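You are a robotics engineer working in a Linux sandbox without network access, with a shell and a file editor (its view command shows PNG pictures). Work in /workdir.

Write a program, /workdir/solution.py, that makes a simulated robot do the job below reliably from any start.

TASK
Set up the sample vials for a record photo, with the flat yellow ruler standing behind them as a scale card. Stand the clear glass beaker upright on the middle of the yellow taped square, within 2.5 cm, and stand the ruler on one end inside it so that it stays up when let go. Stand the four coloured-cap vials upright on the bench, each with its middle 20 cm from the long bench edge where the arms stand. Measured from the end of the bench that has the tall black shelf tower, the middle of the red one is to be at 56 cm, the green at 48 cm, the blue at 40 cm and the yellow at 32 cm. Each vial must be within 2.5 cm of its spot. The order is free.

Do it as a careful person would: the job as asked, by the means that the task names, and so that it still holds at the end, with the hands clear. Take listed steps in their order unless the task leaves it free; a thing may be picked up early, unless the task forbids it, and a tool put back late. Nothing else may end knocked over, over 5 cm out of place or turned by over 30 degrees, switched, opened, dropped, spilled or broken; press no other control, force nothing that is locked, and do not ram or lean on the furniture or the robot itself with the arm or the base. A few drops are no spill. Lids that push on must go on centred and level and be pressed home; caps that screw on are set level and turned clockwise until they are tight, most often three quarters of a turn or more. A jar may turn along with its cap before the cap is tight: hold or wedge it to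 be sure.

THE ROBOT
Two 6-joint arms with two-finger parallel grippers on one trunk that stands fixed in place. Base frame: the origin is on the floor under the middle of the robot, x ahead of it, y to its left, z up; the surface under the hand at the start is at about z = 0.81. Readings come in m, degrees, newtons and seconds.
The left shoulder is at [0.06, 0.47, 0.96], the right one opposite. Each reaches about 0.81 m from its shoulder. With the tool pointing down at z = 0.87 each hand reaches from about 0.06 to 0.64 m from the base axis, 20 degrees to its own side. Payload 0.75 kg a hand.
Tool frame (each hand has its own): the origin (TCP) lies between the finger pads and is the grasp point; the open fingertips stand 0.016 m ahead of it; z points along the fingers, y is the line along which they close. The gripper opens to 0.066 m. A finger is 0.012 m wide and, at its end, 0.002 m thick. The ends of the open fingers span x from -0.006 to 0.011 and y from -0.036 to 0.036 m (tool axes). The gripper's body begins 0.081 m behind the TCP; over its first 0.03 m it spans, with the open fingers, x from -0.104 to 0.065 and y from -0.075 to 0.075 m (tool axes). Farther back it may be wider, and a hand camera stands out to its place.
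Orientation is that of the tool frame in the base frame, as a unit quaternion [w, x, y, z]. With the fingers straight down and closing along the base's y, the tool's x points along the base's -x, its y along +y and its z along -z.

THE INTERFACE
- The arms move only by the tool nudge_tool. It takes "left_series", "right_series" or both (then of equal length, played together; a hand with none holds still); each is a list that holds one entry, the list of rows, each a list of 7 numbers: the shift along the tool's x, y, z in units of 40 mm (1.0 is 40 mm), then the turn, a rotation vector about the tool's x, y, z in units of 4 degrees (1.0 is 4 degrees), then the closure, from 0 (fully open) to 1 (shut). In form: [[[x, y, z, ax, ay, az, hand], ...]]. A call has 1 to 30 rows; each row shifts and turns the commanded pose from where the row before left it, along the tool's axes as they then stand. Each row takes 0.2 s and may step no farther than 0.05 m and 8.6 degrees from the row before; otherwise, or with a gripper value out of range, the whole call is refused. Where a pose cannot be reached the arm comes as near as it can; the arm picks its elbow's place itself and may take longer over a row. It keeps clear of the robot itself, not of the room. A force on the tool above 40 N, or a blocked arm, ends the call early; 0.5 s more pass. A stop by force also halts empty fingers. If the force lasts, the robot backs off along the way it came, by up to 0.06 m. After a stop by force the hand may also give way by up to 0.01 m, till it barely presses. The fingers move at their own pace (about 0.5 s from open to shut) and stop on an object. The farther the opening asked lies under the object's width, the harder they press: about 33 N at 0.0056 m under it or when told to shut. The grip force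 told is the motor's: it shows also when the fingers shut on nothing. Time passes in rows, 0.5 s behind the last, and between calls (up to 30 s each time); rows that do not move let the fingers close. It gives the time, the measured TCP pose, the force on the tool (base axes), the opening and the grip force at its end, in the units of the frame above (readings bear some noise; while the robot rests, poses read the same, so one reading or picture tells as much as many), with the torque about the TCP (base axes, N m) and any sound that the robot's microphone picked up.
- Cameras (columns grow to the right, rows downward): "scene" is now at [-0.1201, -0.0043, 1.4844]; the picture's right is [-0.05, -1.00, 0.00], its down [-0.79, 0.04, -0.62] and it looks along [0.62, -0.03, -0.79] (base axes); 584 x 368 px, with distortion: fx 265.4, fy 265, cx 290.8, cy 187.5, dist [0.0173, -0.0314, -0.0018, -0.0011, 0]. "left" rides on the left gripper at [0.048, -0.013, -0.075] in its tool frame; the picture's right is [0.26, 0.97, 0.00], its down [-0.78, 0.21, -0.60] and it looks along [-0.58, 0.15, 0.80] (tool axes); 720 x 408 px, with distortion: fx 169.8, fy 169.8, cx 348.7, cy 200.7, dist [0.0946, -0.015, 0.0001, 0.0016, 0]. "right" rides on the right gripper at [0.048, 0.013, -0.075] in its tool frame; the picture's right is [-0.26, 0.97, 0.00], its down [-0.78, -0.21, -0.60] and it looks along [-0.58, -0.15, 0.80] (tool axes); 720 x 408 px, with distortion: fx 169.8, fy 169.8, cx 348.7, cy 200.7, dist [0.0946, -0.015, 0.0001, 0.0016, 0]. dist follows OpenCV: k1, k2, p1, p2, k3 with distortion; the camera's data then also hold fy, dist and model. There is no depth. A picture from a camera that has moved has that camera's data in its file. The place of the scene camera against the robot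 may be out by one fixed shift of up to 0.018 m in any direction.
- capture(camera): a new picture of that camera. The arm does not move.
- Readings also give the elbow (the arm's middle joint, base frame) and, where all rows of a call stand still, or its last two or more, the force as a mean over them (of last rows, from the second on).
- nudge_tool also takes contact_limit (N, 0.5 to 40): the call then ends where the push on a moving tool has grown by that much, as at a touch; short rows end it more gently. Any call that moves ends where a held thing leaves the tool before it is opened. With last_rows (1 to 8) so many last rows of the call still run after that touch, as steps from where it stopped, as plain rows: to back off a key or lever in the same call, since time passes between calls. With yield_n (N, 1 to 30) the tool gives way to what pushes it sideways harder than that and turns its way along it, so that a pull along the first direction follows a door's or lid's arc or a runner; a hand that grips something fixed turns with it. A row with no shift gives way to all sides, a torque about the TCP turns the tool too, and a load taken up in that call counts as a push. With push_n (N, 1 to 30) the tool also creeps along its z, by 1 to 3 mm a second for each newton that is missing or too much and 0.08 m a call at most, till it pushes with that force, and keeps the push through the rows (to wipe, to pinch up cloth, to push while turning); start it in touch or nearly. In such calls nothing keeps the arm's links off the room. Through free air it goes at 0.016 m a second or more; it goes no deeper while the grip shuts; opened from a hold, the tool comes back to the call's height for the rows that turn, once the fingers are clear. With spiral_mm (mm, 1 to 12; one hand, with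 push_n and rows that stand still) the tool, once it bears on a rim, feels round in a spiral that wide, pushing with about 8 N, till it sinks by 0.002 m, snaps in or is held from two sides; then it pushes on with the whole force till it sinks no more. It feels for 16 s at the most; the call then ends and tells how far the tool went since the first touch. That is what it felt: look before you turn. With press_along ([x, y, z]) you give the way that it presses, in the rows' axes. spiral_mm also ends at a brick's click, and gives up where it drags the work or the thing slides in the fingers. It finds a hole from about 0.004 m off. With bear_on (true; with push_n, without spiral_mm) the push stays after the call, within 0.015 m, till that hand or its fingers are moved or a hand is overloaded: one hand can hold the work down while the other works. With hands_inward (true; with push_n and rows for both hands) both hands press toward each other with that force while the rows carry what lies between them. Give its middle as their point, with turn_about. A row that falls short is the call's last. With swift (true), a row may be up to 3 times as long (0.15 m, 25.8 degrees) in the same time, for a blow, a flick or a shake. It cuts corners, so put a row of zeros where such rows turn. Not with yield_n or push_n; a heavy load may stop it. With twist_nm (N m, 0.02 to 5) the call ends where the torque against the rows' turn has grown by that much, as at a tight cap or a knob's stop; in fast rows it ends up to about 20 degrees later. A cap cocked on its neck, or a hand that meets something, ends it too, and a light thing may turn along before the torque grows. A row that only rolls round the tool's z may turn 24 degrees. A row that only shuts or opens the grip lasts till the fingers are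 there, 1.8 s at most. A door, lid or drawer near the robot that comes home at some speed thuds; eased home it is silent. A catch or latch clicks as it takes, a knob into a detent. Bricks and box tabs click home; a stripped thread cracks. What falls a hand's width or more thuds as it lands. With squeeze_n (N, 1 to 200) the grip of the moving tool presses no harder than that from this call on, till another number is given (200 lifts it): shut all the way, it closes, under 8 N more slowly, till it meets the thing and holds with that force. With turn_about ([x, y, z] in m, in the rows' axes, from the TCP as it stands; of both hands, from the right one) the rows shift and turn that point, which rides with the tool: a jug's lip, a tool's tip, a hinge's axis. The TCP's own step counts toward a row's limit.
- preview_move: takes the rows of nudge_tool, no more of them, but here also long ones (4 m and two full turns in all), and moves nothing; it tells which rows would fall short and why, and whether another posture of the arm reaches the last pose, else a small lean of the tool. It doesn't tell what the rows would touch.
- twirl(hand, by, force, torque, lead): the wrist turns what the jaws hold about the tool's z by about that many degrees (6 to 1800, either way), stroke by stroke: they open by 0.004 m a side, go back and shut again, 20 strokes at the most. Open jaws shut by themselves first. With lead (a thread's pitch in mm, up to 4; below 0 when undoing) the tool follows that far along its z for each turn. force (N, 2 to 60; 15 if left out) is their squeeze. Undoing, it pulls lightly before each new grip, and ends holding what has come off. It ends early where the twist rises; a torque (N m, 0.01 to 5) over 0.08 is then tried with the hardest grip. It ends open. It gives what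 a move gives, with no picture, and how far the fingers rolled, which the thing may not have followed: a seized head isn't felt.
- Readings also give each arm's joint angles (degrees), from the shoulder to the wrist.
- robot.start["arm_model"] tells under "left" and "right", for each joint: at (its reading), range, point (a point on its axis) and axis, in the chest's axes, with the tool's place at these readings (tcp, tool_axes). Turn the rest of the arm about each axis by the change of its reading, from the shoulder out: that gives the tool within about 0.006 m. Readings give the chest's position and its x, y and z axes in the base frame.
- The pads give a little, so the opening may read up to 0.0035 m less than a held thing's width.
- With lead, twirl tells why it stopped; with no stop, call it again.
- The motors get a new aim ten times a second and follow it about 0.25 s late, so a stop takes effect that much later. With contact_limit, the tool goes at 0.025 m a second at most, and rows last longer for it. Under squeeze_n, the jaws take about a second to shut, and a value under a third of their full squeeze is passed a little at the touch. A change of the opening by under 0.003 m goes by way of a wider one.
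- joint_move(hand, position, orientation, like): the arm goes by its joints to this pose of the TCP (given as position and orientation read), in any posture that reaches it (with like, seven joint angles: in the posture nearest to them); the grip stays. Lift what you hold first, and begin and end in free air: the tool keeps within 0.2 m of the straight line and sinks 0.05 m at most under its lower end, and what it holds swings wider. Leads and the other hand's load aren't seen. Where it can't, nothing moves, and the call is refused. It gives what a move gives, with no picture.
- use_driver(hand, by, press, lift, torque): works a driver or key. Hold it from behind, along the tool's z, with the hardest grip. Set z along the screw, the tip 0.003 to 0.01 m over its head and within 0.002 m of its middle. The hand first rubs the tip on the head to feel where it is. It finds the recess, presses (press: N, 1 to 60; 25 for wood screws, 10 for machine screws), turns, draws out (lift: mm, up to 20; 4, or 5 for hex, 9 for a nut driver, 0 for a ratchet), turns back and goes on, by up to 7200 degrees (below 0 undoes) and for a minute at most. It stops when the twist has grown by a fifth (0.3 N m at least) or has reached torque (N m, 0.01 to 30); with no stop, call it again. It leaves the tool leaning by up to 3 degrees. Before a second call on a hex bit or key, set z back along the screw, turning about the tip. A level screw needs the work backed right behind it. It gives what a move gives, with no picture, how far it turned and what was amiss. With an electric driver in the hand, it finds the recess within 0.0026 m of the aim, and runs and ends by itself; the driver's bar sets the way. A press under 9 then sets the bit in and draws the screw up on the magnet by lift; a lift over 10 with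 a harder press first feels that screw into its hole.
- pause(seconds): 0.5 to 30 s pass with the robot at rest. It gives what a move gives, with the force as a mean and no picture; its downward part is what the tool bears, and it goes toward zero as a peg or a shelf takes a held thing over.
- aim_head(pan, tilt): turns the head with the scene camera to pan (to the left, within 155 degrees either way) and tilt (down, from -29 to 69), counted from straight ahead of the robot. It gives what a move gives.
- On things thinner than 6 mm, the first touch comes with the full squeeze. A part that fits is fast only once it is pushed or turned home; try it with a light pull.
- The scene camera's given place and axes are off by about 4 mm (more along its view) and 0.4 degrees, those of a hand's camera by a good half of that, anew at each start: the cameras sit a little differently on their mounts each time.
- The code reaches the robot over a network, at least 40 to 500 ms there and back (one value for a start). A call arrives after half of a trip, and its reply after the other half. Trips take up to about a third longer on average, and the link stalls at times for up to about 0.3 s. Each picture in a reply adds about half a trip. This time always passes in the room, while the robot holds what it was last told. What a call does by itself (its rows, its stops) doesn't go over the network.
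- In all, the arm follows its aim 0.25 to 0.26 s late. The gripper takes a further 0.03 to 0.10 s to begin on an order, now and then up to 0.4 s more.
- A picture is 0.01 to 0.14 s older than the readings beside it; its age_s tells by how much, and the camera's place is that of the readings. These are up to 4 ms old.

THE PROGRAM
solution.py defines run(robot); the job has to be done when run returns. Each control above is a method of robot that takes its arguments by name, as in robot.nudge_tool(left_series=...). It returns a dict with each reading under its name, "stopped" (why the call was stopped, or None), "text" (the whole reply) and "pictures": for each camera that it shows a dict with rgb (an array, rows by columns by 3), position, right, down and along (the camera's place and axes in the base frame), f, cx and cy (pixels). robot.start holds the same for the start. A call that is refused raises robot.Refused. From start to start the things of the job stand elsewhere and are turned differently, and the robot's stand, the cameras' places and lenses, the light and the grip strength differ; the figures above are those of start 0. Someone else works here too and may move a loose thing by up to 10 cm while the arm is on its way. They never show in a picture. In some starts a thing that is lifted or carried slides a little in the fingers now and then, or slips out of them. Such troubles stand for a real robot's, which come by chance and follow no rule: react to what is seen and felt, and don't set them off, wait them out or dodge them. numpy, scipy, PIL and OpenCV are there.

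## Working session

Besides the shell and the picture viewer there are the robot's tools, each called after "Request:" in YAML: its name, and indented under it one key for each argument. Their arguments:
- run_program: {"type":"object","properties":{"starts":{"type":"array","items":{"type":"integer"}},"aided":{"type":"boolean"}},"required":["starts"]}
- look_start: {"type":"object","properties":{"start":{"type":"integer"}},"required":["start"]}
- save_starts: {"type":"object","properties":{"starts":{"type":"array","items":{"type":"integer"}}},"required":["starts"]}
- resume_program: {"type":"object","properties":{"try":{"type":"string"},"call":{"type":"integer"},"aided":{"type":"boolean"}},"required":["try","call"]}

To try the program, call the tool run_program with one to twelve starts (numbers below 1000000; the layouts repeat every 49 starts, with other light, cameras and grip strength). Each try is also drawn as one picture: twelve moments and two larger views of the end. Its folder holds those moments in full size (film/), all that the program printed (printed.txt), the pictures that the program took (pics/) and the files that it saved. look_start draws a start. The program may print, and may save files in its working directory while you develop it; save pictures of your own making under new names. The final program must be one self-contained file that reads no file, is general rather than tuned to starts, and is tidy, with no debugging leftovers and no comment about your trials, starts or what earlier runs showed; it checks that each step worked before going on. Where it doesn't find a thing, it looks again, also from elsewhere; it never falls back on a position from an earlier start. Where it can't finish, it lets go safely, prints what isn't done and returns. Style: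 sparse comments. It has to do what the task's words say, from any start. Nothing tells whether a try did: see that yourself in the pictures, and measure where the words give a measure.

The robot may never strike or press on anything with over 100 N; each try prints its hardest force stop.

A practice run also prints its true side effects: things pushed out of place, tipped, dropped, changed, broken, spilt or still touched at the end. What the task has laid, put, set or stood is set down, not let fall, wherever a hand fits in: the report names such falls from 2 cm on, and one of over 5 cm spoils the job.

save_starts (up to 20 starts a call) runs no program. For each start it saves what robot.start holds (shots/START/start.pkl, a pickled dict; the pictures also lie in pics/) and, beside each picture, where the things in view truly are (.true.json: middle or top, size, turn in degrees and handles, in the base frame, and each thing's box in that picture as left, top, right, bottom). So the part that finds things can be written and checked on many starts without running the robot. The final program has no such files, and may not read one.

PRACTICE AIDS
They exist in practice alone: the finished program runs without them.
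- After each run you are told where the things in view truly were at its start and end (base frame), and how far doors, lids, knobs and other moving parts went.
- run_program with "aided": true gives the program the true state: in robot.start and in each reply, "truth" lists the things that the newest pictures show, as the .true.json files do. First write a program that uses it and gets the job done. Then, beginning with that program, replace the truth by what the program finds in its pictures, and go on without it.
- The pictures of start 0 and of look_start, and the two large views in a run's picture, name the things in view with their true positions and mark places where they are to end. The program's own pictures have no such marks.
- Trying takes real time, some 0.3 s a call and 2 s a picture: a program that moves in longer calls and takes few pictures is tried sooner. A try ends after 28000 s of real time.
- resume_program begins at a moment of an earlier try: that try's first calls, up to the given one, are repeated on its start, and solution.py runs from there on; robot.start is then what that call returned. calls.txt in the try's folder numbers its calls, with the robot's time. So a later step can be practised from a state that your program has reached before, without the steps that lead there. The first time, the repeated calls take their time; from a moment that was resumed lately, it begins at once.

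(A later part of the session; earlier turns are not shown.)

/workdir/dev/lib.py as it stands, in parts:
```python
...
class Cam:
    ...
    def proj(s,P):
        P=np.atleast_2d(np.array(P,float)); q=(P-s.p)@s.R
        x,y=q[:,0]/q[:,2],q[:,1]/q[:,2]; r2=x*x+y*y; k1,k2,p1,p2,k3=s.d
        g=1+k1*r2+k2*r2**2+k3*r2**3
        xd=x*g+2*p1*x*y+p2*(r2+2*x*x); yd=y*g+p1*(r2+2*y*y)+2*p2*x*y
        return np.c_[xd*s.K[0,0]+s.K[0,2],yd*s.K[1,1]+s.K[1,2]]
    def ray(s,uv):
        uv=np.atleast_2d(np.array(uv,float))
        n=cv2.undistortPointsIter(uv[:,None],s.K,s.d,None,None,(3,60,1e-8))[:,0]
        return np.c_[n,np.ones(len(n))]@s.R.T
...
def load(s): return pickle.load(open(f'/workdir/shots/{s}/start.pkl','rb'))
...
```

View /workdir/view/o.png

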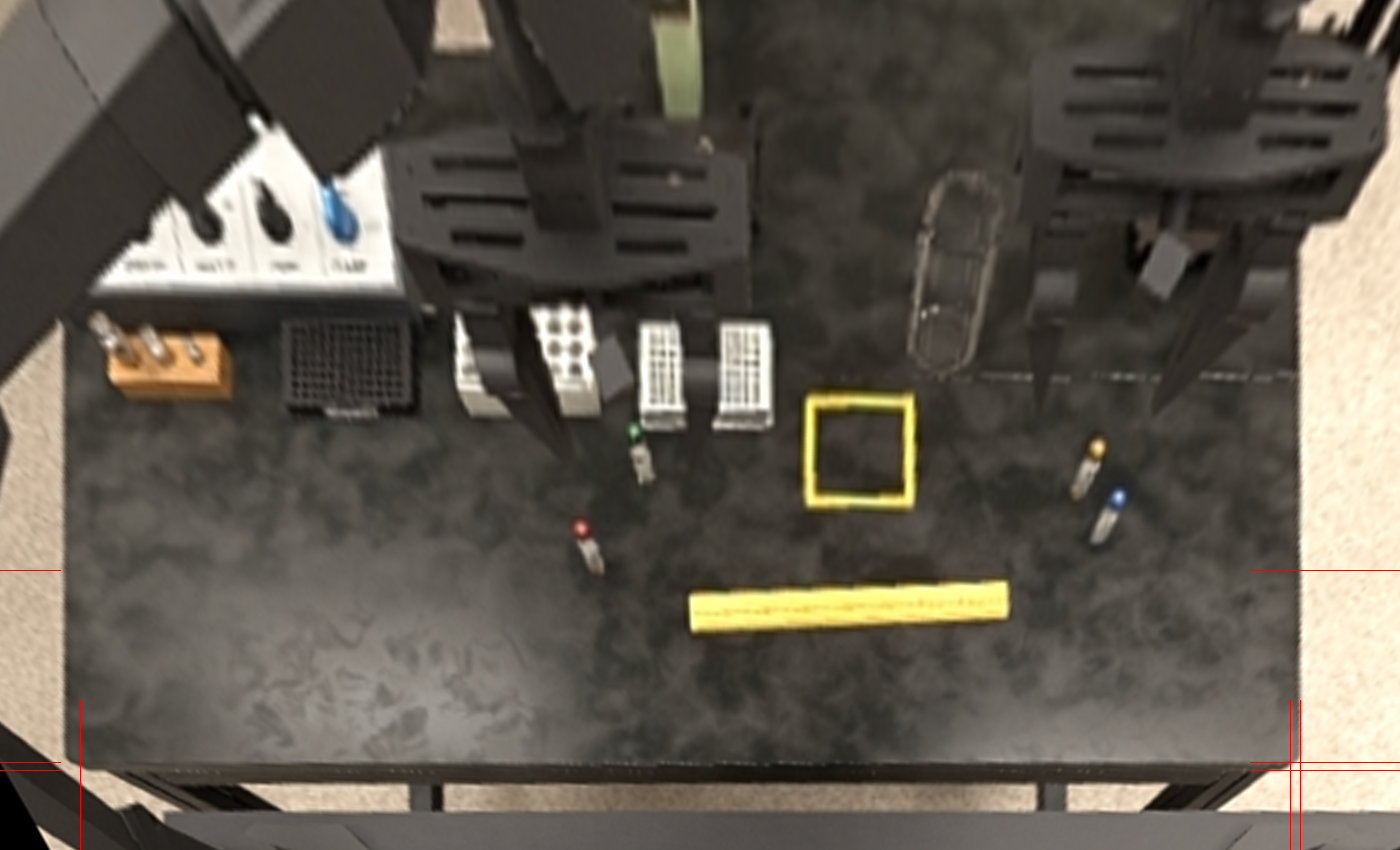

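```bash
cd /workdir/dev; cat > a2.py <<'E'
from lib import *
import itertools
np.set_printoptions(precision=1,suppress=True,linewidth=200)
def corners(t):
    c=np.array(t['centre']); s=np.array(t['size'])/2; R=Rot.from_euler('z',t['yaw'],degrees=True).as_matrix()
    if 'vial' in t['name'] or 'beaker' in t['name']:
        a=np.linspace(0,6.28,16); return np.array([c+[s[1]*np.cos(b),s[1]*np.sin(b),k*s[2]] for b in a for k in (-1,1)])
    return np.array([c+R@(s*k) for k in itertools.product((-1,1),repeat=3)])
for s in range(20):
    st=load(s)
    for cam in ['left','right']:
        T=[t for t in json.load(open(f'../shots/{s}/pics/000_{cam}.true.json'))['things'] if 'box' in t and 'centre' in t and ('vial' in t['name'] or 'ruler' in t['name'] or 'beaker' in t['name'])]
        c=Cam(st['pictures'][cam]); R0,p0=c.R.copy(),c.p.copy()
        def f(x):
            c.R=Rot.from_rotvec(x[:3]).as_matrix()@R0; c.p=p0+x[3:]
            r=[]
            for t in T:
                uv=c.proj(corners(t)); r+=list(np.r_[uv.min(0),uv.max(0)]-t['box'])
            return np.r_[r,x[3:]/.02]
        r0=f(np.zeros(6)); o=least_squares(f,np.zeros(6),loss='soft_l1')
        print(s,cam,len(T),'res0',np.median(np.abs(r0)).round(1),'res',np.median(np.abs(o.fun)).round(2),'rot',np.degrees(o.x[:3]),'shift',o.x[3:]*1000)
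E
python3 a2.py
```

```text
0 left 4 res0 1.4 res 0.28 rot [-0.4 -1.8 -1.3] shift [-1.5  7.5 -5.6]
0 right 5 res0 2.3 res 0.35 rot [ 0.5  1.7 -0.5] shift [ 3.2 -3.1  3.8]
1 left 5 res0 6.6 res 0.4 rot [ 2.7 -0.5 -1.2] shift [-8.   4.3  1.8]
1 right 5 res0 3.1 res 0.28 rot [-0.3 -1.1  0.1] shift [ 3.3 -0.9 -5. ]
2 left 6 res0 2.4 res 0.56 rot [0.7 0.7 0.1] shift [ 0.3  1.7 -1.5]
2 right 6 res0 3.8 res 0.35 rot [-1.1  0.6 -0.3] shift [ 1.9 -3.5 -2.6]
3 left 2 res0 12.4 res 17.8 rot [ 4.3 -9.6 -6.6] shift [-50.9 296.4 357.1]
3 right 5 res0 3.8 res 0.32 rot [-0.   1.3  1.2] shift [  8.6 -18.9  -4. ]
4 left 6 res0 6.7 res 0.4 rot [ 1.4 -0.4  3.7] shift [ 7.4 -5.7 -4. ]
4 right 6 res0 13.7 res 0.39 rot [-2.3 -4.7 -2.1] shift [ 1.2  9.9 -4.6]
5 left 4 res0 17.7 res 0.77 rot [-5.5  6.  -0.4] shift [ 2.8 11.7 13.1]
5 right 5 res0 6.8 res 0.33 rot [ 1.8  2.3 -0.6] shift [-0.3  3.1  7.2]
6 left 6 res0 3.9 res 0.61 rot [ 2.4 -4.6 -1.2] shift [-19.8 -11.   -7. ]
6 right 6 res0 2.9 res 0.42 rot [-0.6 -0.9 -0.9] shift [-2.4 -0.4 -2.2]
7 left 7 res0 4.2 res 0.8 rot [ 1.2 -1.1 -2.5] shift [ 2.1 11.2 -3.3]
7 right 7 res0 11.3 res 1.41 rot [ 0.9 -5.3 -2.2] shift [-12.7 -20.4 -28.2]
8 left 6 res0 10.4 res 0.41 rot [-0.3  1.   6. ] shift [-4.  -1.8 -0.2]
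8 right 5 res0 5.9 res 0.38 rot [-0.1  1.3 -2.6] shift [ 7.6 -5.3  5.4]
9 left 5 res0 4.8 res 0.44 rot [ 0.6 -5.   2.1] shift [-19.5  -8.2  -8.6]
9 right 6 res0 9.5 res 0.45 rot [-3.4 -3.5  1.7] shift [ 8.7 -2.1 -7.2]
10 left 7 res0 8.5 res 0.53 rot [ 3.7 -1.   0.5] shift [ 4.  -3.   0.5]
10 right 6 res0 11.0 res 0.21 rot [ 4.   3.7 -1.5] shift [ 0.4 -4.3  7.3]
11 left 3 res0 8.2 res 9.97 rot [-2.2 -0.2 -0.7] shift [ 2.9  5.2 37. ]
11 right 6 res0 3.4 res 0.4 rot [-1.6  1.   1.5] shift [11.5 -3.6 -0.2]
12 left 6 res0 3.4 res 0.49 rot [-0.1  2.3  1.9] shift [4.6 2.6 1.6]
12 right 7 res0 7.1 res 0.55 rot [-1.7  0.6 -1.5] shift [-2.3 -1.3  6.5]
13 left 6 res0 7.1 res 0.57 rot [ 1.8 -4.5 -0.1] shift [-11.3  -9.4  -8.4]
13 right 5 res0 9.3 res 0.3 rot [-1.5  2.5 -3.1] shift [ 9.1 -1.7  5.7]
14 left 5 res0 5.1 res 0.23 rot [-2.4 -0.2  1.5] shift [-9.5 -2.8  1.6]
14 right 6 res0 5.6 res 0.35 rot [-0.5  1.9 -2.1] shift [ 1.3 -2.9  6.9]
15 left 5 res0 4.8 res 0.36 rot [-2.2  2.   2.5] shift [-1.9 -2.3 -1.9]
15 right 5 res0 9.2 res 0.25 rot [2.3 1.3 2.3] shift [2.6 2.  4.2]
16 left 5 res0 3.1 res 0.6 rot [ 2.4 -1.5 -1.9] shift [ 2.8 -5.1 -3.9]
16 right 5 res0 2.9 res 0.29 rot [ 0.1  1.5 -0. ] shift [ 3.3 -5.7 -0.4]
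17 left 7 res0 4.6 res 0.58 rot [-0.9  2.1  1.7] shift [-1.1 -0.5  4.6]
17 right 7 res0 5.0 res 0.37 rot [-1.  -0.  -1.6] shift [-1.6  2.8  2.8]
18 left 6 res0 6.2 res 0.53 rot [ 1.8 -2.  -1.8] shift [ 0.8 -3.  -2.1]
18 right 6 res0 5.4 res 0.73 rot [ 0.1  3.3 -2.6] shift [12.5  2.1  6. ]
19 left 6 res0 5.1 res 0.4 rot [1.1 2.6 1.7] shift [16.1 -0.1  2.8]
19 right 6 res0 10.9 res 0.42 rot [-1.7 -4.  -2.7] shift [  2.5  -6.8 -13.6]
```

```bash
cd /workdir; cat > dev/base.py <<'E'
import pickle, numpy as np
from scipy.spatial.transform import Rotation as Rot
np.set_printoptions(precision=4,suppress=True,linewidth=200)
SH={'left':np.array([.06,.47,.96]),'right':np.array([.06,-.47,.96])}
def q2R(q): return Rot.from_quat([q[1],q[2],q[3],q[0]]).as_matrix()
def R2q(R):
    q=Rot.from_matrix(R).as_quat(); return [float(q[3]),float(q[0]),float(q[1]),float(q[2])]
def tool(yaw,tilt,roll=0):
    return (Rot.from_euler('ZY',[yaw,180-tilt],degrees=True)*Rot.from_euler('z',roll,degrees=True)).as_matrix()
def az(h,p): return np.degrees(np.arctan2(p[1]-SH[h][1],p[0]-SH[h][0]))
class B:
    def __init__(s,robot):
        s.r=robot; s.log=[('start',{},robot.start)]; s.last=robot.start
        s.cmd={h:s.pose(h) for h in SH}; s.g={h:0. for h in SH}
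    def pose(s,h): return np.array(s.last[h+'_position']),q2R(s.last[h+'_orientation'])
    def call(s,name,**k):
        o=getattr(s.r,name)(**k); s.log.append((name,dict(k,cmd=dict(s.cmd)),o))
        if 'left_position' in o: s.last=o
        return o
    def rows(s,h,p,R,g=None,step=.03,turn=6,hold=0):
        p0,R0=s.cmd[h]; rv=Rot.from_matrix(R0.T@R).as_rotvec(degrees=True); p=np.array(p,float)
        n=max(1,int(np.ceil(max(np.linalg.norm(p-p0)/step,np.linalg.norm(rv)/turn))))
        if g is not None: s.g[h]=g
        out=[]
        for i in range(n):
            Ri=R0@Rot.from_rotvec(rv*i/n,degrees=True).as_matrix()
            out.append([*map(float,Ri.T@(p-p0)/n/.04),*map(float,rv/n/4),s.g[h]])
        s.cmd[h]=(p,R)
        return out+[[0,0,0,0,0,0,s.g[h]]]*hold
    def go(s,h,p,R,g=None,step=.03,turn=6,hold=0,**k):
        rows=s.rows(h,p,R,g,step,turn,hold)
        for i in range(0,len(rows),30): o=s.call('nudge_tool',**{h+'_series':[rows[i:i+30]]},**k)
        pp,RR=s.pose(h)
        print(h,'cmd',np.array(p),'err',(pp-p)*1000,Rot.from_matrix(RR@R.T).as_rotvec(degrees=True).round(1),'F',o[h+'_contact_force'],'w',o[h+'_gripper_width'],o[h+'_finger_force'],o['stopped'],list(o['pictures']),o['time_s'])
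        return o
    def save(s): pickle.dump(s.log,open('log.pkl','wb'))
E
cat > dev/e1.py <<'E'
def run(robot):
    b=B(robot)
    try:
        T=robot.start['truth']
        sq=np.array([t['top'] for t in (T if isinstance(T,list) else T['things']) if 'square' in t['name']][0])
        for h,sg in (('right',-1),('left',1)):
            p=np.array([.25,sg*.5,1.12]); o=b.go(h,p,tool(0,0))
        print(o['text'])
        for i in range(3): o=b.go(h,p,tool(0,0))
        b.call('aim_head',pan=0,tilt=50); print(b.last['text'], list(b.last['pictures']))
        for h,sg in (('right',-1),('left',1)):
            for (x,y,z,t,r) in [(.3,.2,1.08,0,0),(.35,.1,1.0,0,0),(.4,.05,.98,15,0),(.35,.1,1.0,0,0),(.35,.2,.98,30,0),(.35,.2,.98,0,40),(.35,.2,.98,0,0),(.35,.2,.98,0,-40),(.35,.2,.98,0,0),(.42,.25,.96,10,0),(.35,.25,.96,10,0),(.35,.15,.96,10,0),(.35,.0,.98,20,0),(.35,.15,.96,10,0),(.35,.15,1.05,10,0)]:
                p=np.array([x,sg*y+sq[1]*.5,z]); o=b.go(h,p,tool(az(h,p),t,r))
                if h not in o['pictures']: b.call('capture',camera=h)
            b.go(h,[.25,sg*.5,1.12],tool(0,0))
    finally: b.save()
E
cat dev/base.py dev/e1.py > solution.py
```

```text
(no output)
```

Request:
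run_program:
  starts: [4]
  aided: true

```text
start 4: the program ran to its end; ended at 94 s after 68 calls; force stops 0; side effects: none; picture: runs/003_start4/film.png
truly, at the start (base frame, m): sample vial middle [0.427, 0.249, 0.833], turned -91.0 degrees; black bench top [0.588, 0.165, 0.81], turned -90.0 degrees; sample vial middle [0.507, 0.209, 0.833], turned -56.0 degrees; lab beaker middle [0.637, -0.193, 0.857], turned -141.0 degrees; yellow taped square top [0.542, -0.01, 0.81], turned -90.0 degrees; ruler middle [0.349, -0.081, 0.811], turned 91.0 degrees; sample vial middle [0.394, -0.225, 0.833], turned 134.0 degrees; sample vial middle [0.482, -0.214, 0.833], turned -26.0 degrees; microplate lid middle [0.594, 0.14, 0.823], turned -90.0 degrees; microplate middle [0.594, 0.14, 0.817], turned -90.0 degrees
truly, at the end (base frame, m): sample vial middle [0.427, 0.249, 0.833], turned -91.0 degrees; black bench top [0.588, 0.165, 0.81], turned -90.0 degrees; sample vial middle [0.507, 0.209, 0.833], turned -56.0 degrees; lab beaker middle [0.637, -0.193, 0.857], turned -141.0 degrees; yellow taped square top [0.542, -0.01, 0.81], turned -90.0 degrees; ruler middle [0.349, -0.081, 0.811], turned 91.0 degrees; sample vial middle [0.394, -0.225, 0.833], turned 134.0 degrees; sample vial middle [0.482, -0.214, 0.833], turned -26.0 degrees
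truly, parts that move: clamp valve turns from 0 (shut) to 90 (open) degrees: 0 at the start, 0 to 0 on the way, 0 at the end; air pump switch turns from 0 (shut) to 90 (open) degrees: 0 at the start, 0 to 0 on the way, 0 at the end; emergency stop slides from 0 (shut) to 6 (open) mm: 0 at the start, 0 to 0 on the way, 0 at the end
.255  0.96 ] err [ 4.5  0.5 -3.6] [ 0.1  0.8 -0.3] F [13.8, 9.2, 2.2] w 0.0659 0.1 None [] 39.1
right cmd [ 0.35  -0.155  0.96 ] err [ 1.3 -2.9  2.2] [ 0.6 -0.1 -0.4] F [-11.2, -12.4, -4.6] w 0.0659 0.2 None [] 41.4
right cmd [ 0.35  -0.005  0.98 ] err [ 1.5 -2.7  3.6] [ 0.   0.  -0.4] F [-11.2, -19.5, -7.4] w 0.0659 0.0 None [] 44.0
right cmd [ 0.35  -0.155  0.96 ] err [ 1.7  2.9 -7.2] [-0.3  0.4  0.2] F [11.9, 14.1, -0.4] w 0.0659 0.2 None [] 46.5
right cmd [ 0.35  -0.155  1.05 ] err [  0.6  -1.3 -14.7] [-1.   1.1  0.2] F [-1.7, -0.3, -9.9] w 0.0659 0.0 None [] 48.7
right cmd [ 0.25 -0.5   1.12] err [ 1.7 -1.6 -7.3] [1.3 0.6 0.3] F [3.9, -0.5, -6.1] w 0.0659 0.1 None [] 52.7
left cmd [0.3   0.195 1.08 ] err [-3.7  5.2  1.6] [-0.5 -0.   0.5] F [-9.7, 11.8, -9.9] w 0.0659 0.0 None [] 55.8
left cmd [0.35  0.095 1.   ] err [-3.1  4.9  1.6] [-0.   0.3  0.3] F [-12.9, 17.0, -6.4] w 0.0659 0.0 None [] 58.1
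left cmd [0.4   0.045 0.98 ] err [-4.3  2.6  3.1] [ 0.4  0.4 -0. ] F [-15.2, 17.4, -5.2] w 0.0659 0.1 None [] 60.1
left cmd [0.35  0.095 1.   ] err [  3.7  -3.4 -11.7] [0.6 0.6 0.2] F [16.0, -19.6, 2.6] w 0.0659 0.1 None [] 62.2
left cmd [0.35  0.195 0.98 ] err [-0.4 -0.5 -4.2] [0.7 0.9 0.1] F [11.4, -12.2, 1.1] w 0.0659 0.1 None [] 64.8
left cmd [0.35  0.195 0.98 ] err [-2.3  2.2  3.4] [-0.6  0.   0.8] F [-11.6, 12.2, -5.9] w 0.0659 0.1 None [] 68.0
left cmd [0.35  0.195 0.98 ] err [-1.6  1.8  2.8] [-0.4  0.  -0.3] F [-10.0, 8.2, -4.1] w 0.0659 0.1 None [] 70.8
left cmd [0.35  0.195 0.98 ] err [-1.3  1.4  3.1] [-0.3  0.  -0.3] F [-6.5, 5.1, -2.5] w 0.0659 0.0 None [] 73.5
left cmd [0.35  0.195 0.98 ] err [-1.7  2.1  3.2] [-0.1  0.1  0.3] F [-11.5, 11.5, -6.3] w 0.0659 0.1 None [] 76.3
left cmd [0.42  0.245 0.96 ] err [-1.2 -0.2 -0.3] [-0.1  0.5 -0.3] F [8.9, -5.9, 4.7] w 0.0659 0.1 None [] 78.5
left cmd [0.35  0.245 0.96 ] err [ 0.5 -1.6 -4.4] [0.3 1.1 0.2] F [13.3, -8.7, -0.9] w 0.0659 0.1 None [] 80.4
left cmd [0.35  0.145 0.96 ] err [-2.8  2.5  3.6] [-0.4  0.   0.2] F [-11.3, 12.7, -4.8] w 0.0659 0.0 None [] 82.6
left cmd [ 0.35  -0.005  0.98 ] err [0.  5.6 3. ] [-0.1 -0.1  0.5] F [-12.1, 19.7, -6.6] w 0.0659 0.1 None [] 85.2
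left cmd [0.35  0.145 0.96 ] err [ 0.8 -2.8 -8.3] [0.5 0.6 0.1] F [11.9, -14.8, 0.0] w 0.0659 0.2 None [] 87.8
left cmd [0.35  0.145 1.05 ] err [  0.4   0.4 -14.7] [1.2 1.2 0.1] F [-0.8, 0.3, -10.1] w 0.0659 0.1 None [] 90.0
left cmd [0.25 0.5  1.12] err [-0.4  0.3 -7.5] [-1.3  1.1 -0.2] F [1.4, 0.3, -10.4] w 0.0659 0.0 None [] 94.0
```

```bash
cd /workdir/runs/003_start4; ls . film pics | head -40; head -c 3500 printed.txt; head -8 calls.txt | cut -c1-200
```

```text
.:
calls.txt
film
film.png
log.pkl
pics
printed.txt
solution.py

film:
00_0s.png
01_7s.png
02_21s.png
03_27s.png
04_38s.png
05_44s.png
06_56s.png
07_62s.png
08_74s.png
09_79s.png
10_90s.png
11_94s.png

pics:
000_left.json
000_left.png
000_right.json
000_right.png
000_scene.json
000_scene.png
010_right.json
010_right.png
012_right.json
012_right.png
014_right.json
014_right.png
017_right.json
017_right.png
019_right.json
019_right.png
right cmd [ 0.25 -0.5   1.12] err [ 3.7 -0.3 -4.5] [1.3 0.1 0. ] F [9.6, -1.8, 9.7] w 0.0659 0.0 None [] 3.3
left cmd [0.25 0.5  1.12] err [ 2.3  1.2 -5.3] [-0.8  0.6 -0. ] F [9.1, 1.4, 2.7] w 0.0659 0.1 None [] 7.0
time_s: 7.0
left_position: [0.2523, 0.5012, 1.1147]
left_orientation: [-0.005, 0.0, 1.0, -0.007]
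left_contact_force: [9.1, 1.4, 2.7]
left_ft_torque: [0.15, -0.35, 0.07]
left_gripper_width: 0.0659
left_finger_force: 0.1
left_joint angles: [-9.9, -29.5, 0.0, 107.1, 0.7, 103.1, -9.8]
left_elbow: [-0.0306, 0.4529, 1.25]
right_position: [0.253, -0.5011, 1.1152]
right_orientation: [-0.002, 0.002, 1.0, 0.011]
right_contact_force: [8.1, -0.3, 7.1]
right_ft_torque: [-0.04, 0.13, -0.05]
right_gripper_width: 0.0659
right_finger_force: 0.1
right_joint angles: [-10.4, -29.5, 0.0, 107.1, 1.3, 102.9, -10.0]
right_elbow: [-0.0352, -0.4537, 1.2514]
left joints allow a turn about the tool's z of: [160.0, -180.0]
chest position: [-0.0001, -0.0, 0.96]
chest axes: [[1.0, 0.0, 0.0], [0.0, 1.0, 0.0], [0.0, 0.0, 1.0]]
head pan, tilt: [-18.1, 41.8]
left cmd [0.25 0.5  1.12] err [ 1.8  2.2 -5.2] [-0.9  0.6  0.2] F [7.7, -0.4, 2.5] w 0.0659 0.2 None [] 8.1
left cmd [0.25 0.5  1.12] err [ 1.7  2.2 -5.2] [-0.9  0.6  0.2] F [8.0, 0.1, 1.8] w 0.0659 0.1 None [] 9.2
left cmd [0.25 0.5  1.12] err [ 1.6  2.2 -5.2] [-0.9  0.6  0.2] F [7.9, -0.4, 1.9] w 0.0659 0.0 None [] 10.2
time_s: 11.7
left_position: [0.2514, 0.5021, 1.1148]
left_orientation: [-0.005, -0.002, 1.0, -0.008]
left_contact_force: [7.0, -0.5, 1.3]
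left_ft_torque: [0.1, -0.28, 0.07]
left_gripper_width: 0.0659
left_finger_force: 0.1
left_joint angles: [-10.3, -29.5, 0.0, 107.2, 0.8, 103.2, -9.9]
left_elbow: [-0.0343, 0.4527, 1.2495]
right_position: [0.2525, -0.5011, 1.1148]
right_orientation: [-0.002, 0.002, 1.0, 0.011]
right_contact_force: [6.0, -0.2, 4.2]
right_ft_torque: [-0.02, 0.13, -0.04]
right_gripper_width: 0.0659
right_finger_force: 0.0
right_joint angles: [-10.5, -29.6, 0.0, 107.2, 1.3, 102.8, -10.0]
right_elbow: [-0.0348, -0.4519, 1.2499]
chest position: [-0.0001, -0.0, 0.96]
chest axes: [[1.0, 0.0, 0.0], [0.0, 1.0, 0.0], [0.0, 0.0, 1.0]]
head pan, tilt: [0.0, 50.1] []
right cmd [ 0.3   -0.205  1.08 ] err [-1.6 -4.4  1.4] [ 0.3 -0.  -0.4] F [-9.8, -11.3, -7.7] w 0.0659 0.1 None [] 14.8
right cmd [ 0.35  -0.105  1.   ] err [-2.1 -4.3  4.4] [ 0.   0.3 -0.2] F [-13.4, -16.4, -6.7] w 0.0659 0.0 None [] 17.1
right cmd [ 0.4   -0.055  0.98 ] err [-2.7 -2.4  1.6] [-0.4  0.6  0.1] F [-14.2, -16.4, -5.2] w 0.0659 0.2 None [] 19.1
right cmd [ 0.35  -0.105  1.   ] err [  8.2   2.5 -12.7] [-0.6  0.6 -0.5] F [14.5, 16.3, 1.9] w 0.0659 0.0 None [] 21.1
right cmd [ 0.35  -0.205  0.98 ] err [ 3.2  1.7 -5. ] [-0.5  0.9  0.3] F [10.4, 11.6, 1.5] w 0.0659 0.1 None [] 23.8
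right cmd [ 0.35  -0.205  0.98 ] err [-0.8 -1.1  2. ] [ 0.8 -0.3  0.4] F [-12.9, -10.8, -5.5] w 0.0659 0.1 None [] 27.0
right cmd [ 0.35  -0.205  0.98 ] err [-0.8 -1.4  2.2] [ 0.3 -0.  -0.3] F [-12.3, -10.2, -5.7] w 0.0659 0.0 None [] 29.8
right cmd [ 0.35  -0.205  0.98 ] err [-0.5 -1.2  2.5] [ 0.3 -0.  -0.3] F [-8.5, -6.5, -2.1] w 0.0659 0.0 None [] 32.5
right cmd [ 0.35  -0.205  0.98 ] err [ 0.1 -1.3  2.8] [0.4 0.  0. ] F [-6.3, -5.6, -1.8] w 0.0659 0.0 None [] 35.3
right cmd [ 0.42  -0.255  0.96 ] err [1.3 2.  2.4] [0.6 0.3 0.3] F [6.7, 4.2, 5.4] w 0.0659 0.1 None [] 37.2
right cmd [ 0.35  -0.255  0.96 ] err [ 4.5  0.5 -3.6] [ 0.1  0.8 -0.3] F [13.8, 9.2, 2.2] w 0.0659 0.1 None [] 39.1
right cmd [ 0.35  -0.155  0.96 ] err [ 1.3 -2.9  1 3.3 s nudge_tool
2 7.0 s nudge_tool
3 8.1 s nudge_tool
4 9.2 s nudge_tool
5 10.2 s nudge_tool
6 11.7 s aim_head
7 14.8 s nudge_tool
8 15.1 s capture
```

View /workdir/runs/003_start4/film.png

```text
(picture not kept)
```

```bash
cd /workdir/dev; cat >> lib.py <<'E'
import itertools
def q2R(q): return Rot.from_quat([q[1],q[2],q[3],q[0]]).as_matrix()
def corners(t):
    c=np.array(t['centre']); s=np.array(t['size'])/2; R=Rot.from_euler('z',t['yaw'],degrees=True).as_matrix()
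    if 'vial' in t['name']:
        a=np.linspace(0,6.28,16); return np.array([c+[s[1]*np.cos(b),s[1]*np.sin(b),k*s[2]] for b in a for k in (-1,1)])
    return np.array([c+R@(s*k) for k in itertools.product((-1,1),repeat=3)])
def mosaic(ims,cols,path,scale=1):
    h=max(i.shape[0] for i in ims); w=max(i.shape[1] for i in ims); rows=-(-len(ims)//cols)
    M=np.zeros((rows*h,cols*w,3),np.uint8)
    for k,i in enumerate(ims): M[k//cols*h:k//cols*h+i.shape[0],k%cols*w:k%cols*w+i.shape[1]]=i
    if scale!=1: M=cv2.resize(M,None,fx=scale,fy=scale,interpolation=cv2.INTER_AREA if scale<1 else cv2.INTER_CUBIC)
    cv2.imwrite('/workdir/view/'+path,M[...,::-1])
E
python3 -c "
from lib import *
L=pickle.load(open('../runs/003_start4/log.pkl','rb'))
o=L[8][2]; print(o.keys()); print(o['text'][:300]); print(str(o['truth'])[:1500])
print(L[7][2].keys(), str(L[7][2].get('truth'))[:300])
ims=[o['pictures'][k['camera']]['rgb'] for n,k,o in L if n=='capture']
mosaic([ims[i] for i in (1,2,4,9,12,17)],2,'m.png')
"
```

```text
dict_keys(['stopped', 'text', 'taken', 'truth', 'pictures'])
taken
[{'name': 'sample vial', 'centre': [0.427, 0.249, 0.833], 'size': [0.015, 0.015, 0.046], 'yaw': -91.0, 'tilt': 0, 'foot_top_z': [0.81, 0.856]}, {'name': 'black bench', 'top': [0.588, 0.165, 0.81], 'size': [1.21, 0.7], 'yaw': -90.0}, {'name': 'sample vial', 'centre': [0.507, 0.209, 0.833], 'size': [0.015, 0.015, 0.046], 'yaw': -56.0, 'tilt': 0, 'foot_top_z': [0.81, 0.856]}, {'name': 'lab beaker', 'centre': [0.637, -0.193, 0.857], 'size': [0.075, 0.071, 0.095], 'yaw': -141.0, 'tilt': 0, 'foot_top_z': [0.81, 0.905]}, {'name': 'yellow taped square', 'top': [0.542, -0.01, 0.81], 'size': [0.09, 0.09], 'yaw': -90.0}, {'name': 'ruler', 'centre': [0.349, -0.081, 0.811], 'size': [0.312, 0.034, 0.003], 'yaw': 91.0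, 'tilt': 0, 'foot_top_z': [0.81, 0.813]}, {'name': 'sample vial', 'centre': [0.394, -0.225, 0.833], 'size': [0.015, 0.015, 0.046], 'yaw': 134.0, 'tilt': 0, 'foot_top_z': [0.81, 0.856]}, {'name': 'sample vial', 'centre': [0.482, -0.214, 0.833], 'size': [0.015, 0.015, 0.046], 'yaw': -26.0, 'tilt': 0, 'foot_top_z': [0.81, 0.856]}]
dict_keys(['stopped', 'text', 'time_s', 'left_position', 'left_orientation', 'left_contact_force', 'left_ft_torque', 'left_gripper_width', 'left_finger_force', 'left_joint angles', 'left_elbow', 'right_position', 'right_orientation', 'right_contact_force', 'right_ft_torque', 'right_gripper_width', 'right_finger_force', 'right_joint angles', 'right_elbow', "right joints allow a turn about the tool's z of", 'chest position', 'chest axes', 'head pan, tilt', 'truth', 'pictures']) [{'name': 'sample vial', 'centre': [0.427, 0.249, 0.833], 'size': [0.015, 0.015, 0.046], 'yaw': -91.0, 'tilt': 0, 'foot_top_z': [0.81, 0.856]}, {'name': 'black bench', 'top': [0.588, 0.165, 0.81], 'size': [1.21, 0.7], 'yaw': -90.0}, {'name': 'sample vial', 'centre': [0.507, 0.209, 0.833], 'size': [0
```

View /workdir/view/m.png

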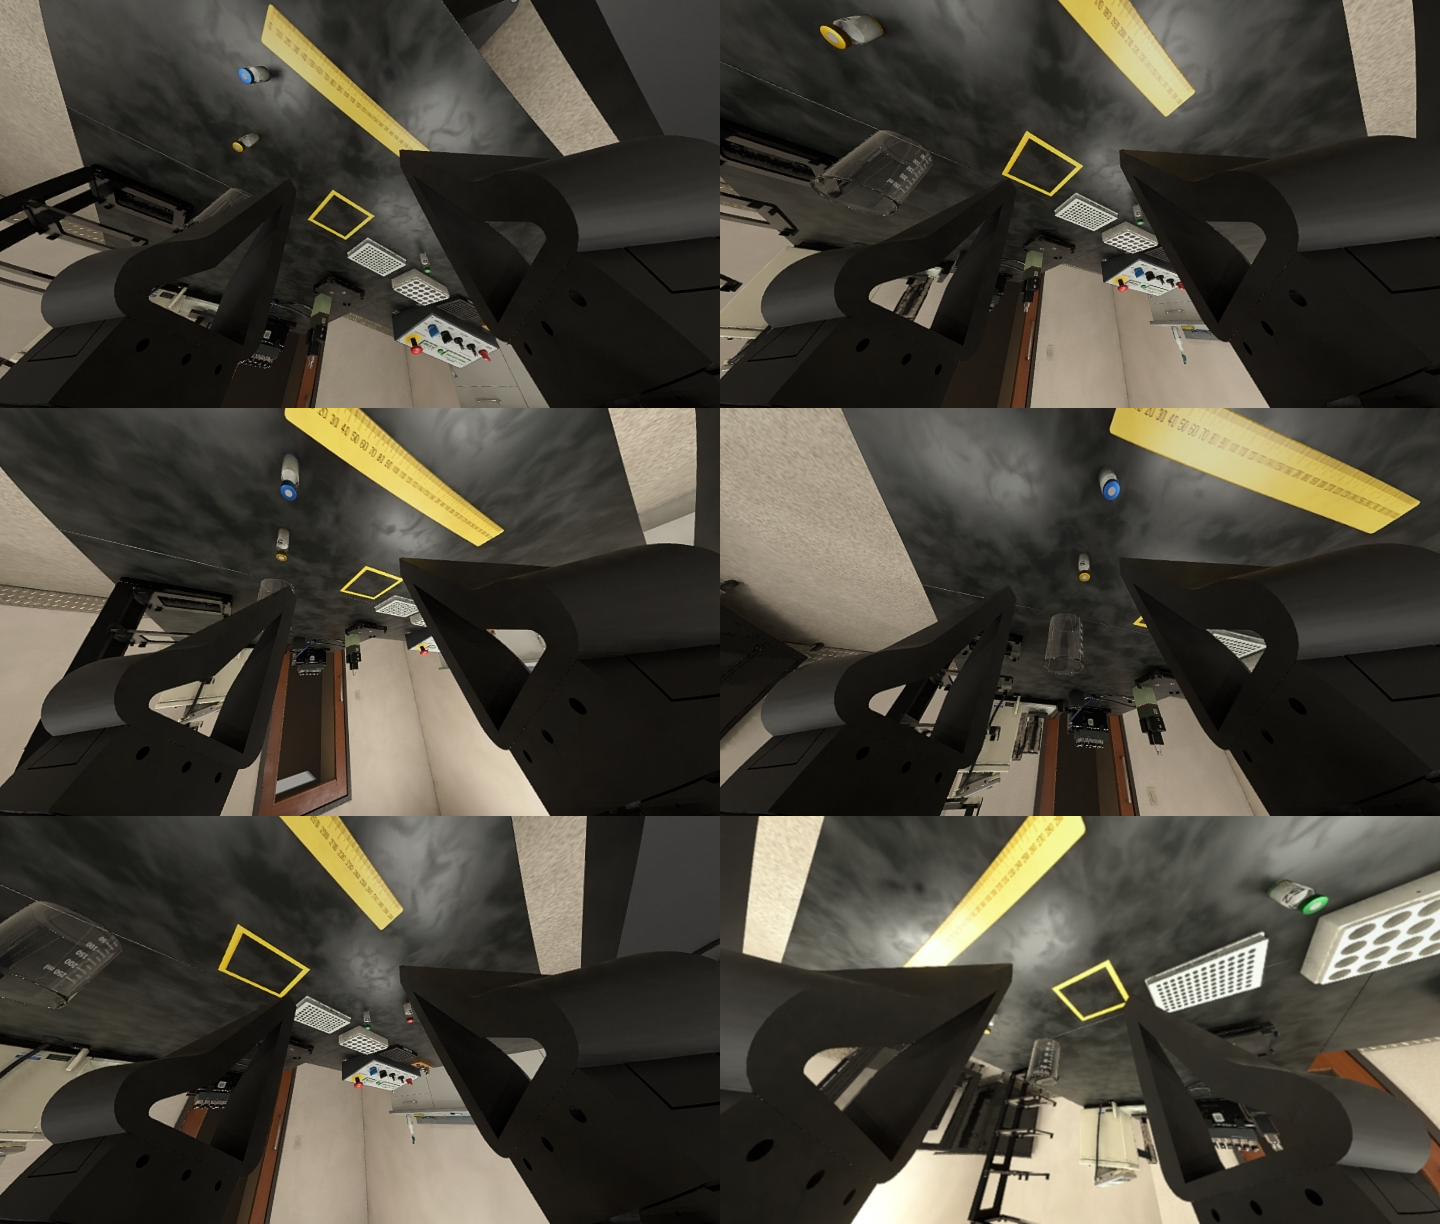

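```bash
cd /workdir/dev; cat > pnp.py <<'E'
from lib import *
np.set_printoptions(precision=1,suppress=True,linewidth=200)
def yellow(rgb):
    r=rgb.astype(np.float32); return np.minimum(r[...,0],r[...,1]*1.1)-r[...,2]
def yedges(rgb):
    Y=cv2.GaussianBlur(yellow(rgb),(0,0),.7); r=rgb.astype(np.float32)
    top=cv2.dilate(Y,np.ones((5,5))); 
    good=((Y>50)&(Y>.3*r[...,0])&(r[...,1]>.68*r[...,0])).astype(np.uint8)
    near=cv2.dilate(good,np.ones((5,5)))>0
    low=cv2.erode(Y,np.ones((5,5)))
    F=Y-.5*(top+low); ok=near&(low<.35*top)
    P=[]
    a,b=F[:,:-1],F[:,1:]; v,u=np.nonzero((a*b<0)&ok[:,:-1]&ok[:,1:]); P.append(np.c_[u+a[v,u]/(a[v,u]-b[v,u]),v])
    a,b=F[:-1],F[1:]; v,u=np.nonzero((a*b<0)&ok[:-1]&ok[1:]); P.append(np.c_[u,v+a[v,u]/(a[v,u]-b[v,u])])
    return np.concatenate(P)
def rect(c,yaw,l,w,z):
    R=Rot.from_euler('z',yaw,degrees=True).as_matrix()
    C=[np.array([c[0],c[1],z])+R@[a*l/2,b*w/2,0] for a,b in((1,1),(-1,1),(-1,-1),(1,-1))]
    return [(C[i],C[(i+1)%4]) for i in range(4)]
def segdist(rays,p,A,B):
    a=A-p;b=B-p; n=np.cross(a,b); n/=np.linalg.norm(n,axis=1)[:,None]
    d=rays@n.T
    ua=a/np.linalg.norm(a,axis=1)[:,None]; ub=b/np.linalg.norm(b,axis=1)[:,None]
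    o1=np.maximum(0,-(rays@np.cross(n,ua).T)); o2=np.maximum(0,-(rays@np.cross(ub,n).T))
    D=np.sqrt(d*d+o1*o1+o2*o2); k=D.argmin(1); i=np.arange(len(k))
    return D[i,k]*np.sign(d[i,k])
def caps(rgb):
    hsv=cv2.cvtColor(rgb,cv2.COLOR_RGB2HSV).astype(int); H,S,V=hsv[...,0],hsv[...,1],hsv[...,2]; out=[]
    for m in [((H<6)|(H>170)),(H>50)&(H<85),(H>95)&(H<120),(H>15)&(H<28)]:
        m=(m&(S>120)&(V>70)).astype(np.uint8); cs,_=cv2.findContours(m,0,1)
        for c in cs:
            if len(c)>6 and len(c)<150:
                h=cv2.convexHull(c); M=cv2.moments(h)
                if M['m00']>4: out.append((M['m10']/M['m00'],M['m01']/M['m00']))
    return np.array(out)
def fingermask(cam):
    m=np.zeros((408,720),np.uint8)
    for P in ([(292,174),(302,190),(266,362),(235,408),(0,408),(35,290),(120,246),(200,232)],[(396,144),(560,150),(640,128),(720,130),(720,408),(540,408),(500,345),(398,170)]):
        P=np.array(P); 
        if cam=='left': P[:,0]=697-P[:,0]
        cv2.fillPoly(m,[P],1)
    m[130:,690:]=1
    return cv2.dilate(m,np.ones((13,13)))
def solve(pic,cam,T,x0=None):
    c=Cam(pic); R0,p0=c.R.copy(),c.p.copy()
    sq=[t for t in T if 'square' in t['name']][0]; ru=[t for t in T if 'ruler' in t['name']][0]
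    S=rect(sq['top'],0,.106,.106,.8103)+rect(sq['top'],0,.09,.09,.8103)+rect(ru['centre'],ru['yaw'],.312,.034,.812)
    A=np.array([s[0] for s in S]);Bb=np.array([s[1] for s in S])
    V=np.array([t['centre'] for t in T if 'vial' in t['name']])+[0,0,.0205]
    E=yedges(c.rgb); fm=fingermask(cam); E=E[fm[E[:,1].astype(int),E[:,0].astype(int)]==0][::2]
    un=lambda r:r/np.linalg.norm(r,axis=1)[:,None]
    rays=un(c.ray(E)); cr=un(c.ray(caps(c.rgb)))
    def f(x,w=1):
        R=Rot.from_rotvec(x[:3]).as_matrix(); p=p0+x[3:]
        r=segdist(rays@R.T,p,A,Bb)*170
        d=(un(V-p)[:,None]-(cr@R.T)[None]); k=np.linalg.norm(d,axis=2).argmin(1)
        return r,d[np.arange(len(V)),k]*170
    best=None
    for t in range(6):
        x=np.zeros(6) if t==0 else np.r_[np.random.randn(3)*.04,0,0,0]
        for sc in (10,3,1,.5):
            def g(x):
                r,d=f(x); rho=lambda e:np.sign(e)*np.sqrt(np.log1p((e/sc)**2))
                n=np.linalg.norm(d,axis=1)[:,None]+1e-9
                return np.r_[rho(r),(4*d/n*rho(n)).ravel(),x[3:]/(.002 if sc>5 else .02)]
            o=least_squares(g,x,max_nfev=30); x=o.x
        if best is None or o.cost<best.cost: best=o
    x=best.x; r,d=f(x); c.R=Rot.from_rotvec(x[:3]).as_matrix()@R0; c.p=p0+x[3:]
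    return x,c,np.median(np.abs(r)),(np.abs(r)<1).mean(),np.linalg.norm(d,axis=1)
if __name__=='__main__':
    import sys
    L=pickle.load(open(sys.argv[1]+'/log.pkl','rb')); T=L[0][2]['truth']; D=[]
    for n,k,o in L:
        if 'left_position' in o: last=o
        if n=='capture' and k['camera']!='scene':
            h=k['camera']; pic=o['pictures'][h]; x,c,med,inl,d=solve(pic,h,T)
            R=Rot.from_rotvec(x[:3]).as_matrix(); p=np.array(last[h+'_position']); pt=c.p+R@(p-pic['position']); Rt=q2R(last[h+'_orientation'])
            print(h[0],np.array(last[h+'_joint angles'])[[0,1,3,4,5,6]].round(),'rot',np.degrees(x[:3]),'tool',np.degrees(Rt.T@x[:3]),'tcp',(pt-p)*1000,f'{med:.2f} {inl:.2f}',(d<2).sum())
            D.append(dict(h=h,x=x,q=last[h+'_joint angles'],p=p,Rt=Rt,pt=pt,R=R,inl=inl,F=last[h+'_contact_force'],Tq=last[h+'_ft_torque']))
    pickle.dump(D,open(sys.argv[1]+'/pnp.pkl','wb'))
E
time python3 pnp.py ../runs/003_start4
```

```text
r [48. -1. 87.  0. 94.  0.] rot [-2.5 -4.5 -0.4] tool [ 5.  -1.2  0.4] tcp [ 7.1 -1.7 -3.5] 0.16 0.76 2
r [51. 21. 72.  0. 87. -0.] rot [-3.5 -5.8 -0.3] tool [ 6.7 -0.9  0.3] tcp [ 0.2  4.7 -3.8] 0.16 0.90 2
r [51. 26. 69.  0. 70. -0.] rot [-2.1 -4.8  0.1] tool [ 4.9 -1.4 -1.4] tcp [-1.6  2.9 -2.1] 0.25 0.79 1
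r [51. 24. 70.  0. 87. -0.] rot [-3.3 -5.6 -0.3] tool [ 6.4 -1.   0.4] tcp [ 0.5  4.3 -3.2] 0.13 0.89 2
r [ 42.  -7. 120.   1.  38.  -1.] rot [-3.1 -2.8  1.7] tool [ 2.8  0.1 -3.5] tcp [ 0.8  9.1 -1.7] 0.16 0.77 2
r [42.  7. 96.  0. 76. 39.] rot [-3.3 -3.9  0.8] tool [ 3.4 -3.7 -0.8] tcp [ 6.9  1.7 -2.8] 0.07 0.97 2
r [42.  8. 96.  0. 77.  0.] rot [-3.2 -4.6  0.8] tool [ 5.5 -1.3 -0.9] tcp [ 3.9  1.3 -3.5] 0.21 0.88 2
r [ 42.   8.  95.   0.  77. -40.] rot [-3.5 -4.9  0.7] tool [ 5.3  2.8 -0.7] tcp [ 1.6  0.4 -2.9] 0.29 0.85 2
r [42.  8. 95.  0. 77. -0.] rot [-3.2 -4.6  1. ] tool [ 5.5 -1.2 -1.1] tcp [ 4.   1.  -3.6] 0.15 0.86 2
r [ 31.   8. 100.   1.  62.  -1.] rot [-3.5 -4.2  1.1] tool [ 4.9 -1.8 -2. ] tcp [-0.3  2.6 -2.3] 0.07 0.94 2
r [ 36.  -1. 112.   1.  60.  -1.] rot [-2.9 -3.6  1.5] tool [ 4.2 -1.1 -2.2] tcp [ 3.6  1.5 -2.3] 0.12 0.92 2
r [47.  9. 99.  0. 62. -0.] rot [-2.1 -3.6  1.2] tool [ 3.7 -0.9 -1.9] tcp [ 3.7  1.6 -0.9] 0.17 0.87 2
r [58. 25. 72.  0. 63.  0.] rot [-2.4 -4.5  0.1] tool [ 4.7 -0.3 -1.8] tcp [-1.6  6.8 -1.4] 0.09 0.93 1
r [47. 11. 98.  0. 62. -0.] rot [-1.3 -2.4  1.4] tool [ 2.3 -0.7 -1.8] tcp [6.2 0.  1.1] 0.16 0.83 2
r [47.  8. 86.  0. 78. -0.] rot [-3.1 -5.  -0.1] tool [ 5.7 -1.1 -0.8] tcp [ 1.5  2.5 -3.7] 0.13 0.90 2
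l [49. -0. 86.  0. 94.  0.] rot [ 1.7 -1.   4.5] tool [-1.9  0.5 -4.5] tcp [ 2.7 -4.2 -6.1] 0.46 0.54 1
l [52. 22. 70.  0. 88.  0.] rot [ 3.6 -2.2  4.4] tool [-4.   1.4 -4.4] tcp [ -1.9 -11.7  -5.6] 0.49 0.78 2
l [52. 27. 67.  0. 71.  0.] rot [ 0.4 -0.9  3.5] tool [-1.8 -0.3 -3.2] tcp [ 0.1 -1.4 -4.6] 0.23 0.88 2
l [52. 25. 68.  0. 88.  0.] rot [ 1.1 -1.1  3.1] tool [-1.5  0.2 -3.2] tcp [ 2.3 -0.2 -3.4] 0.25 0.59 3
l [ 44.  -6. 119.   0.  39.   0.] rot [0.2 1.1 2.7] tool [-0.8  1.  -2.7] tcp [ 3.2 -3.9 -4.1] 0.32 0.66 1
l [ 43.   8.  94.   0.  77. -40.] rot [ 1.7 -0.2  3.8] tool [-0.5  1.6 -3.8] tcp [ 1.7 -2.4 -3.8] 0.56 0.75 1
l [43.  9. 94.  0. 77. -1.] rot [-0.8 -1.9  2. ] tool [-0.7 -1.9 -2. ] tcp [  7.5   7.1 -18.4] 0.56 0.64 2
l [43.  9. 94.  0. 77. 39.] rot [ 3.1 -2.6  3.7] tool [-3.2 -2.4 -3.7] tcp [-3.5 -5.3 -3.9] 0.14 0.86 1
l [43.  9. 94.  0. 78.  0.] rot [ 0.4 -0.4  2.7] tool [-0.6  0.  -2.7] tcp [  6.5   3.  -10.2] 0.37 0.56 2
l [32.  9. 99.  0. 63. -1.] rot [ 0.8 -1.7  3.1] tool [-2.1 -1.  -2.8] tcp [-1.7 -0.4 -1.4] 0.04 0.81 1
l [ 38.  -0. 112.   1.  60.  -0.] rot [-1.6  1.1  1.4] tool [ 1.7 -0.1 -1.7] tcp [ 10.7   4.8 -11.6] 0.21 0.71 1
l [48. 10. 97.  0. 63.  0.] rot [-0.4  0.9  2.5] tool [ 0.5  0.3 -2.6] tcp [ 6.2  2.1 -5. ] 0.49 0.65 1
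l [58. 26. 70.  0. 64.  0.] rot [-1.1 -1.4  3.1] tool [-1.6 -1.7 -2.7] tcp [ -0.7   0.8 -10.5] 0.09 0.85 1
l [48. 12. 96.  0. 63.  0.] rot [ 1.1 -0.   3.2] tool [-1.3  0.8 -3.1] tcp [ 3.3 -2.9 -5.5] 0.41 0.61 1
l [48.  9. 83.  0. 79. -0.] rot [ 2.8 -2.2  4.1] tool [-4.1  0.6 -3.6] tcp [-4.1 -9.9 -5. ] 0.79 0.58 1
real	0m8.920s
user	0m9.070s
sys	0m0.068s
```

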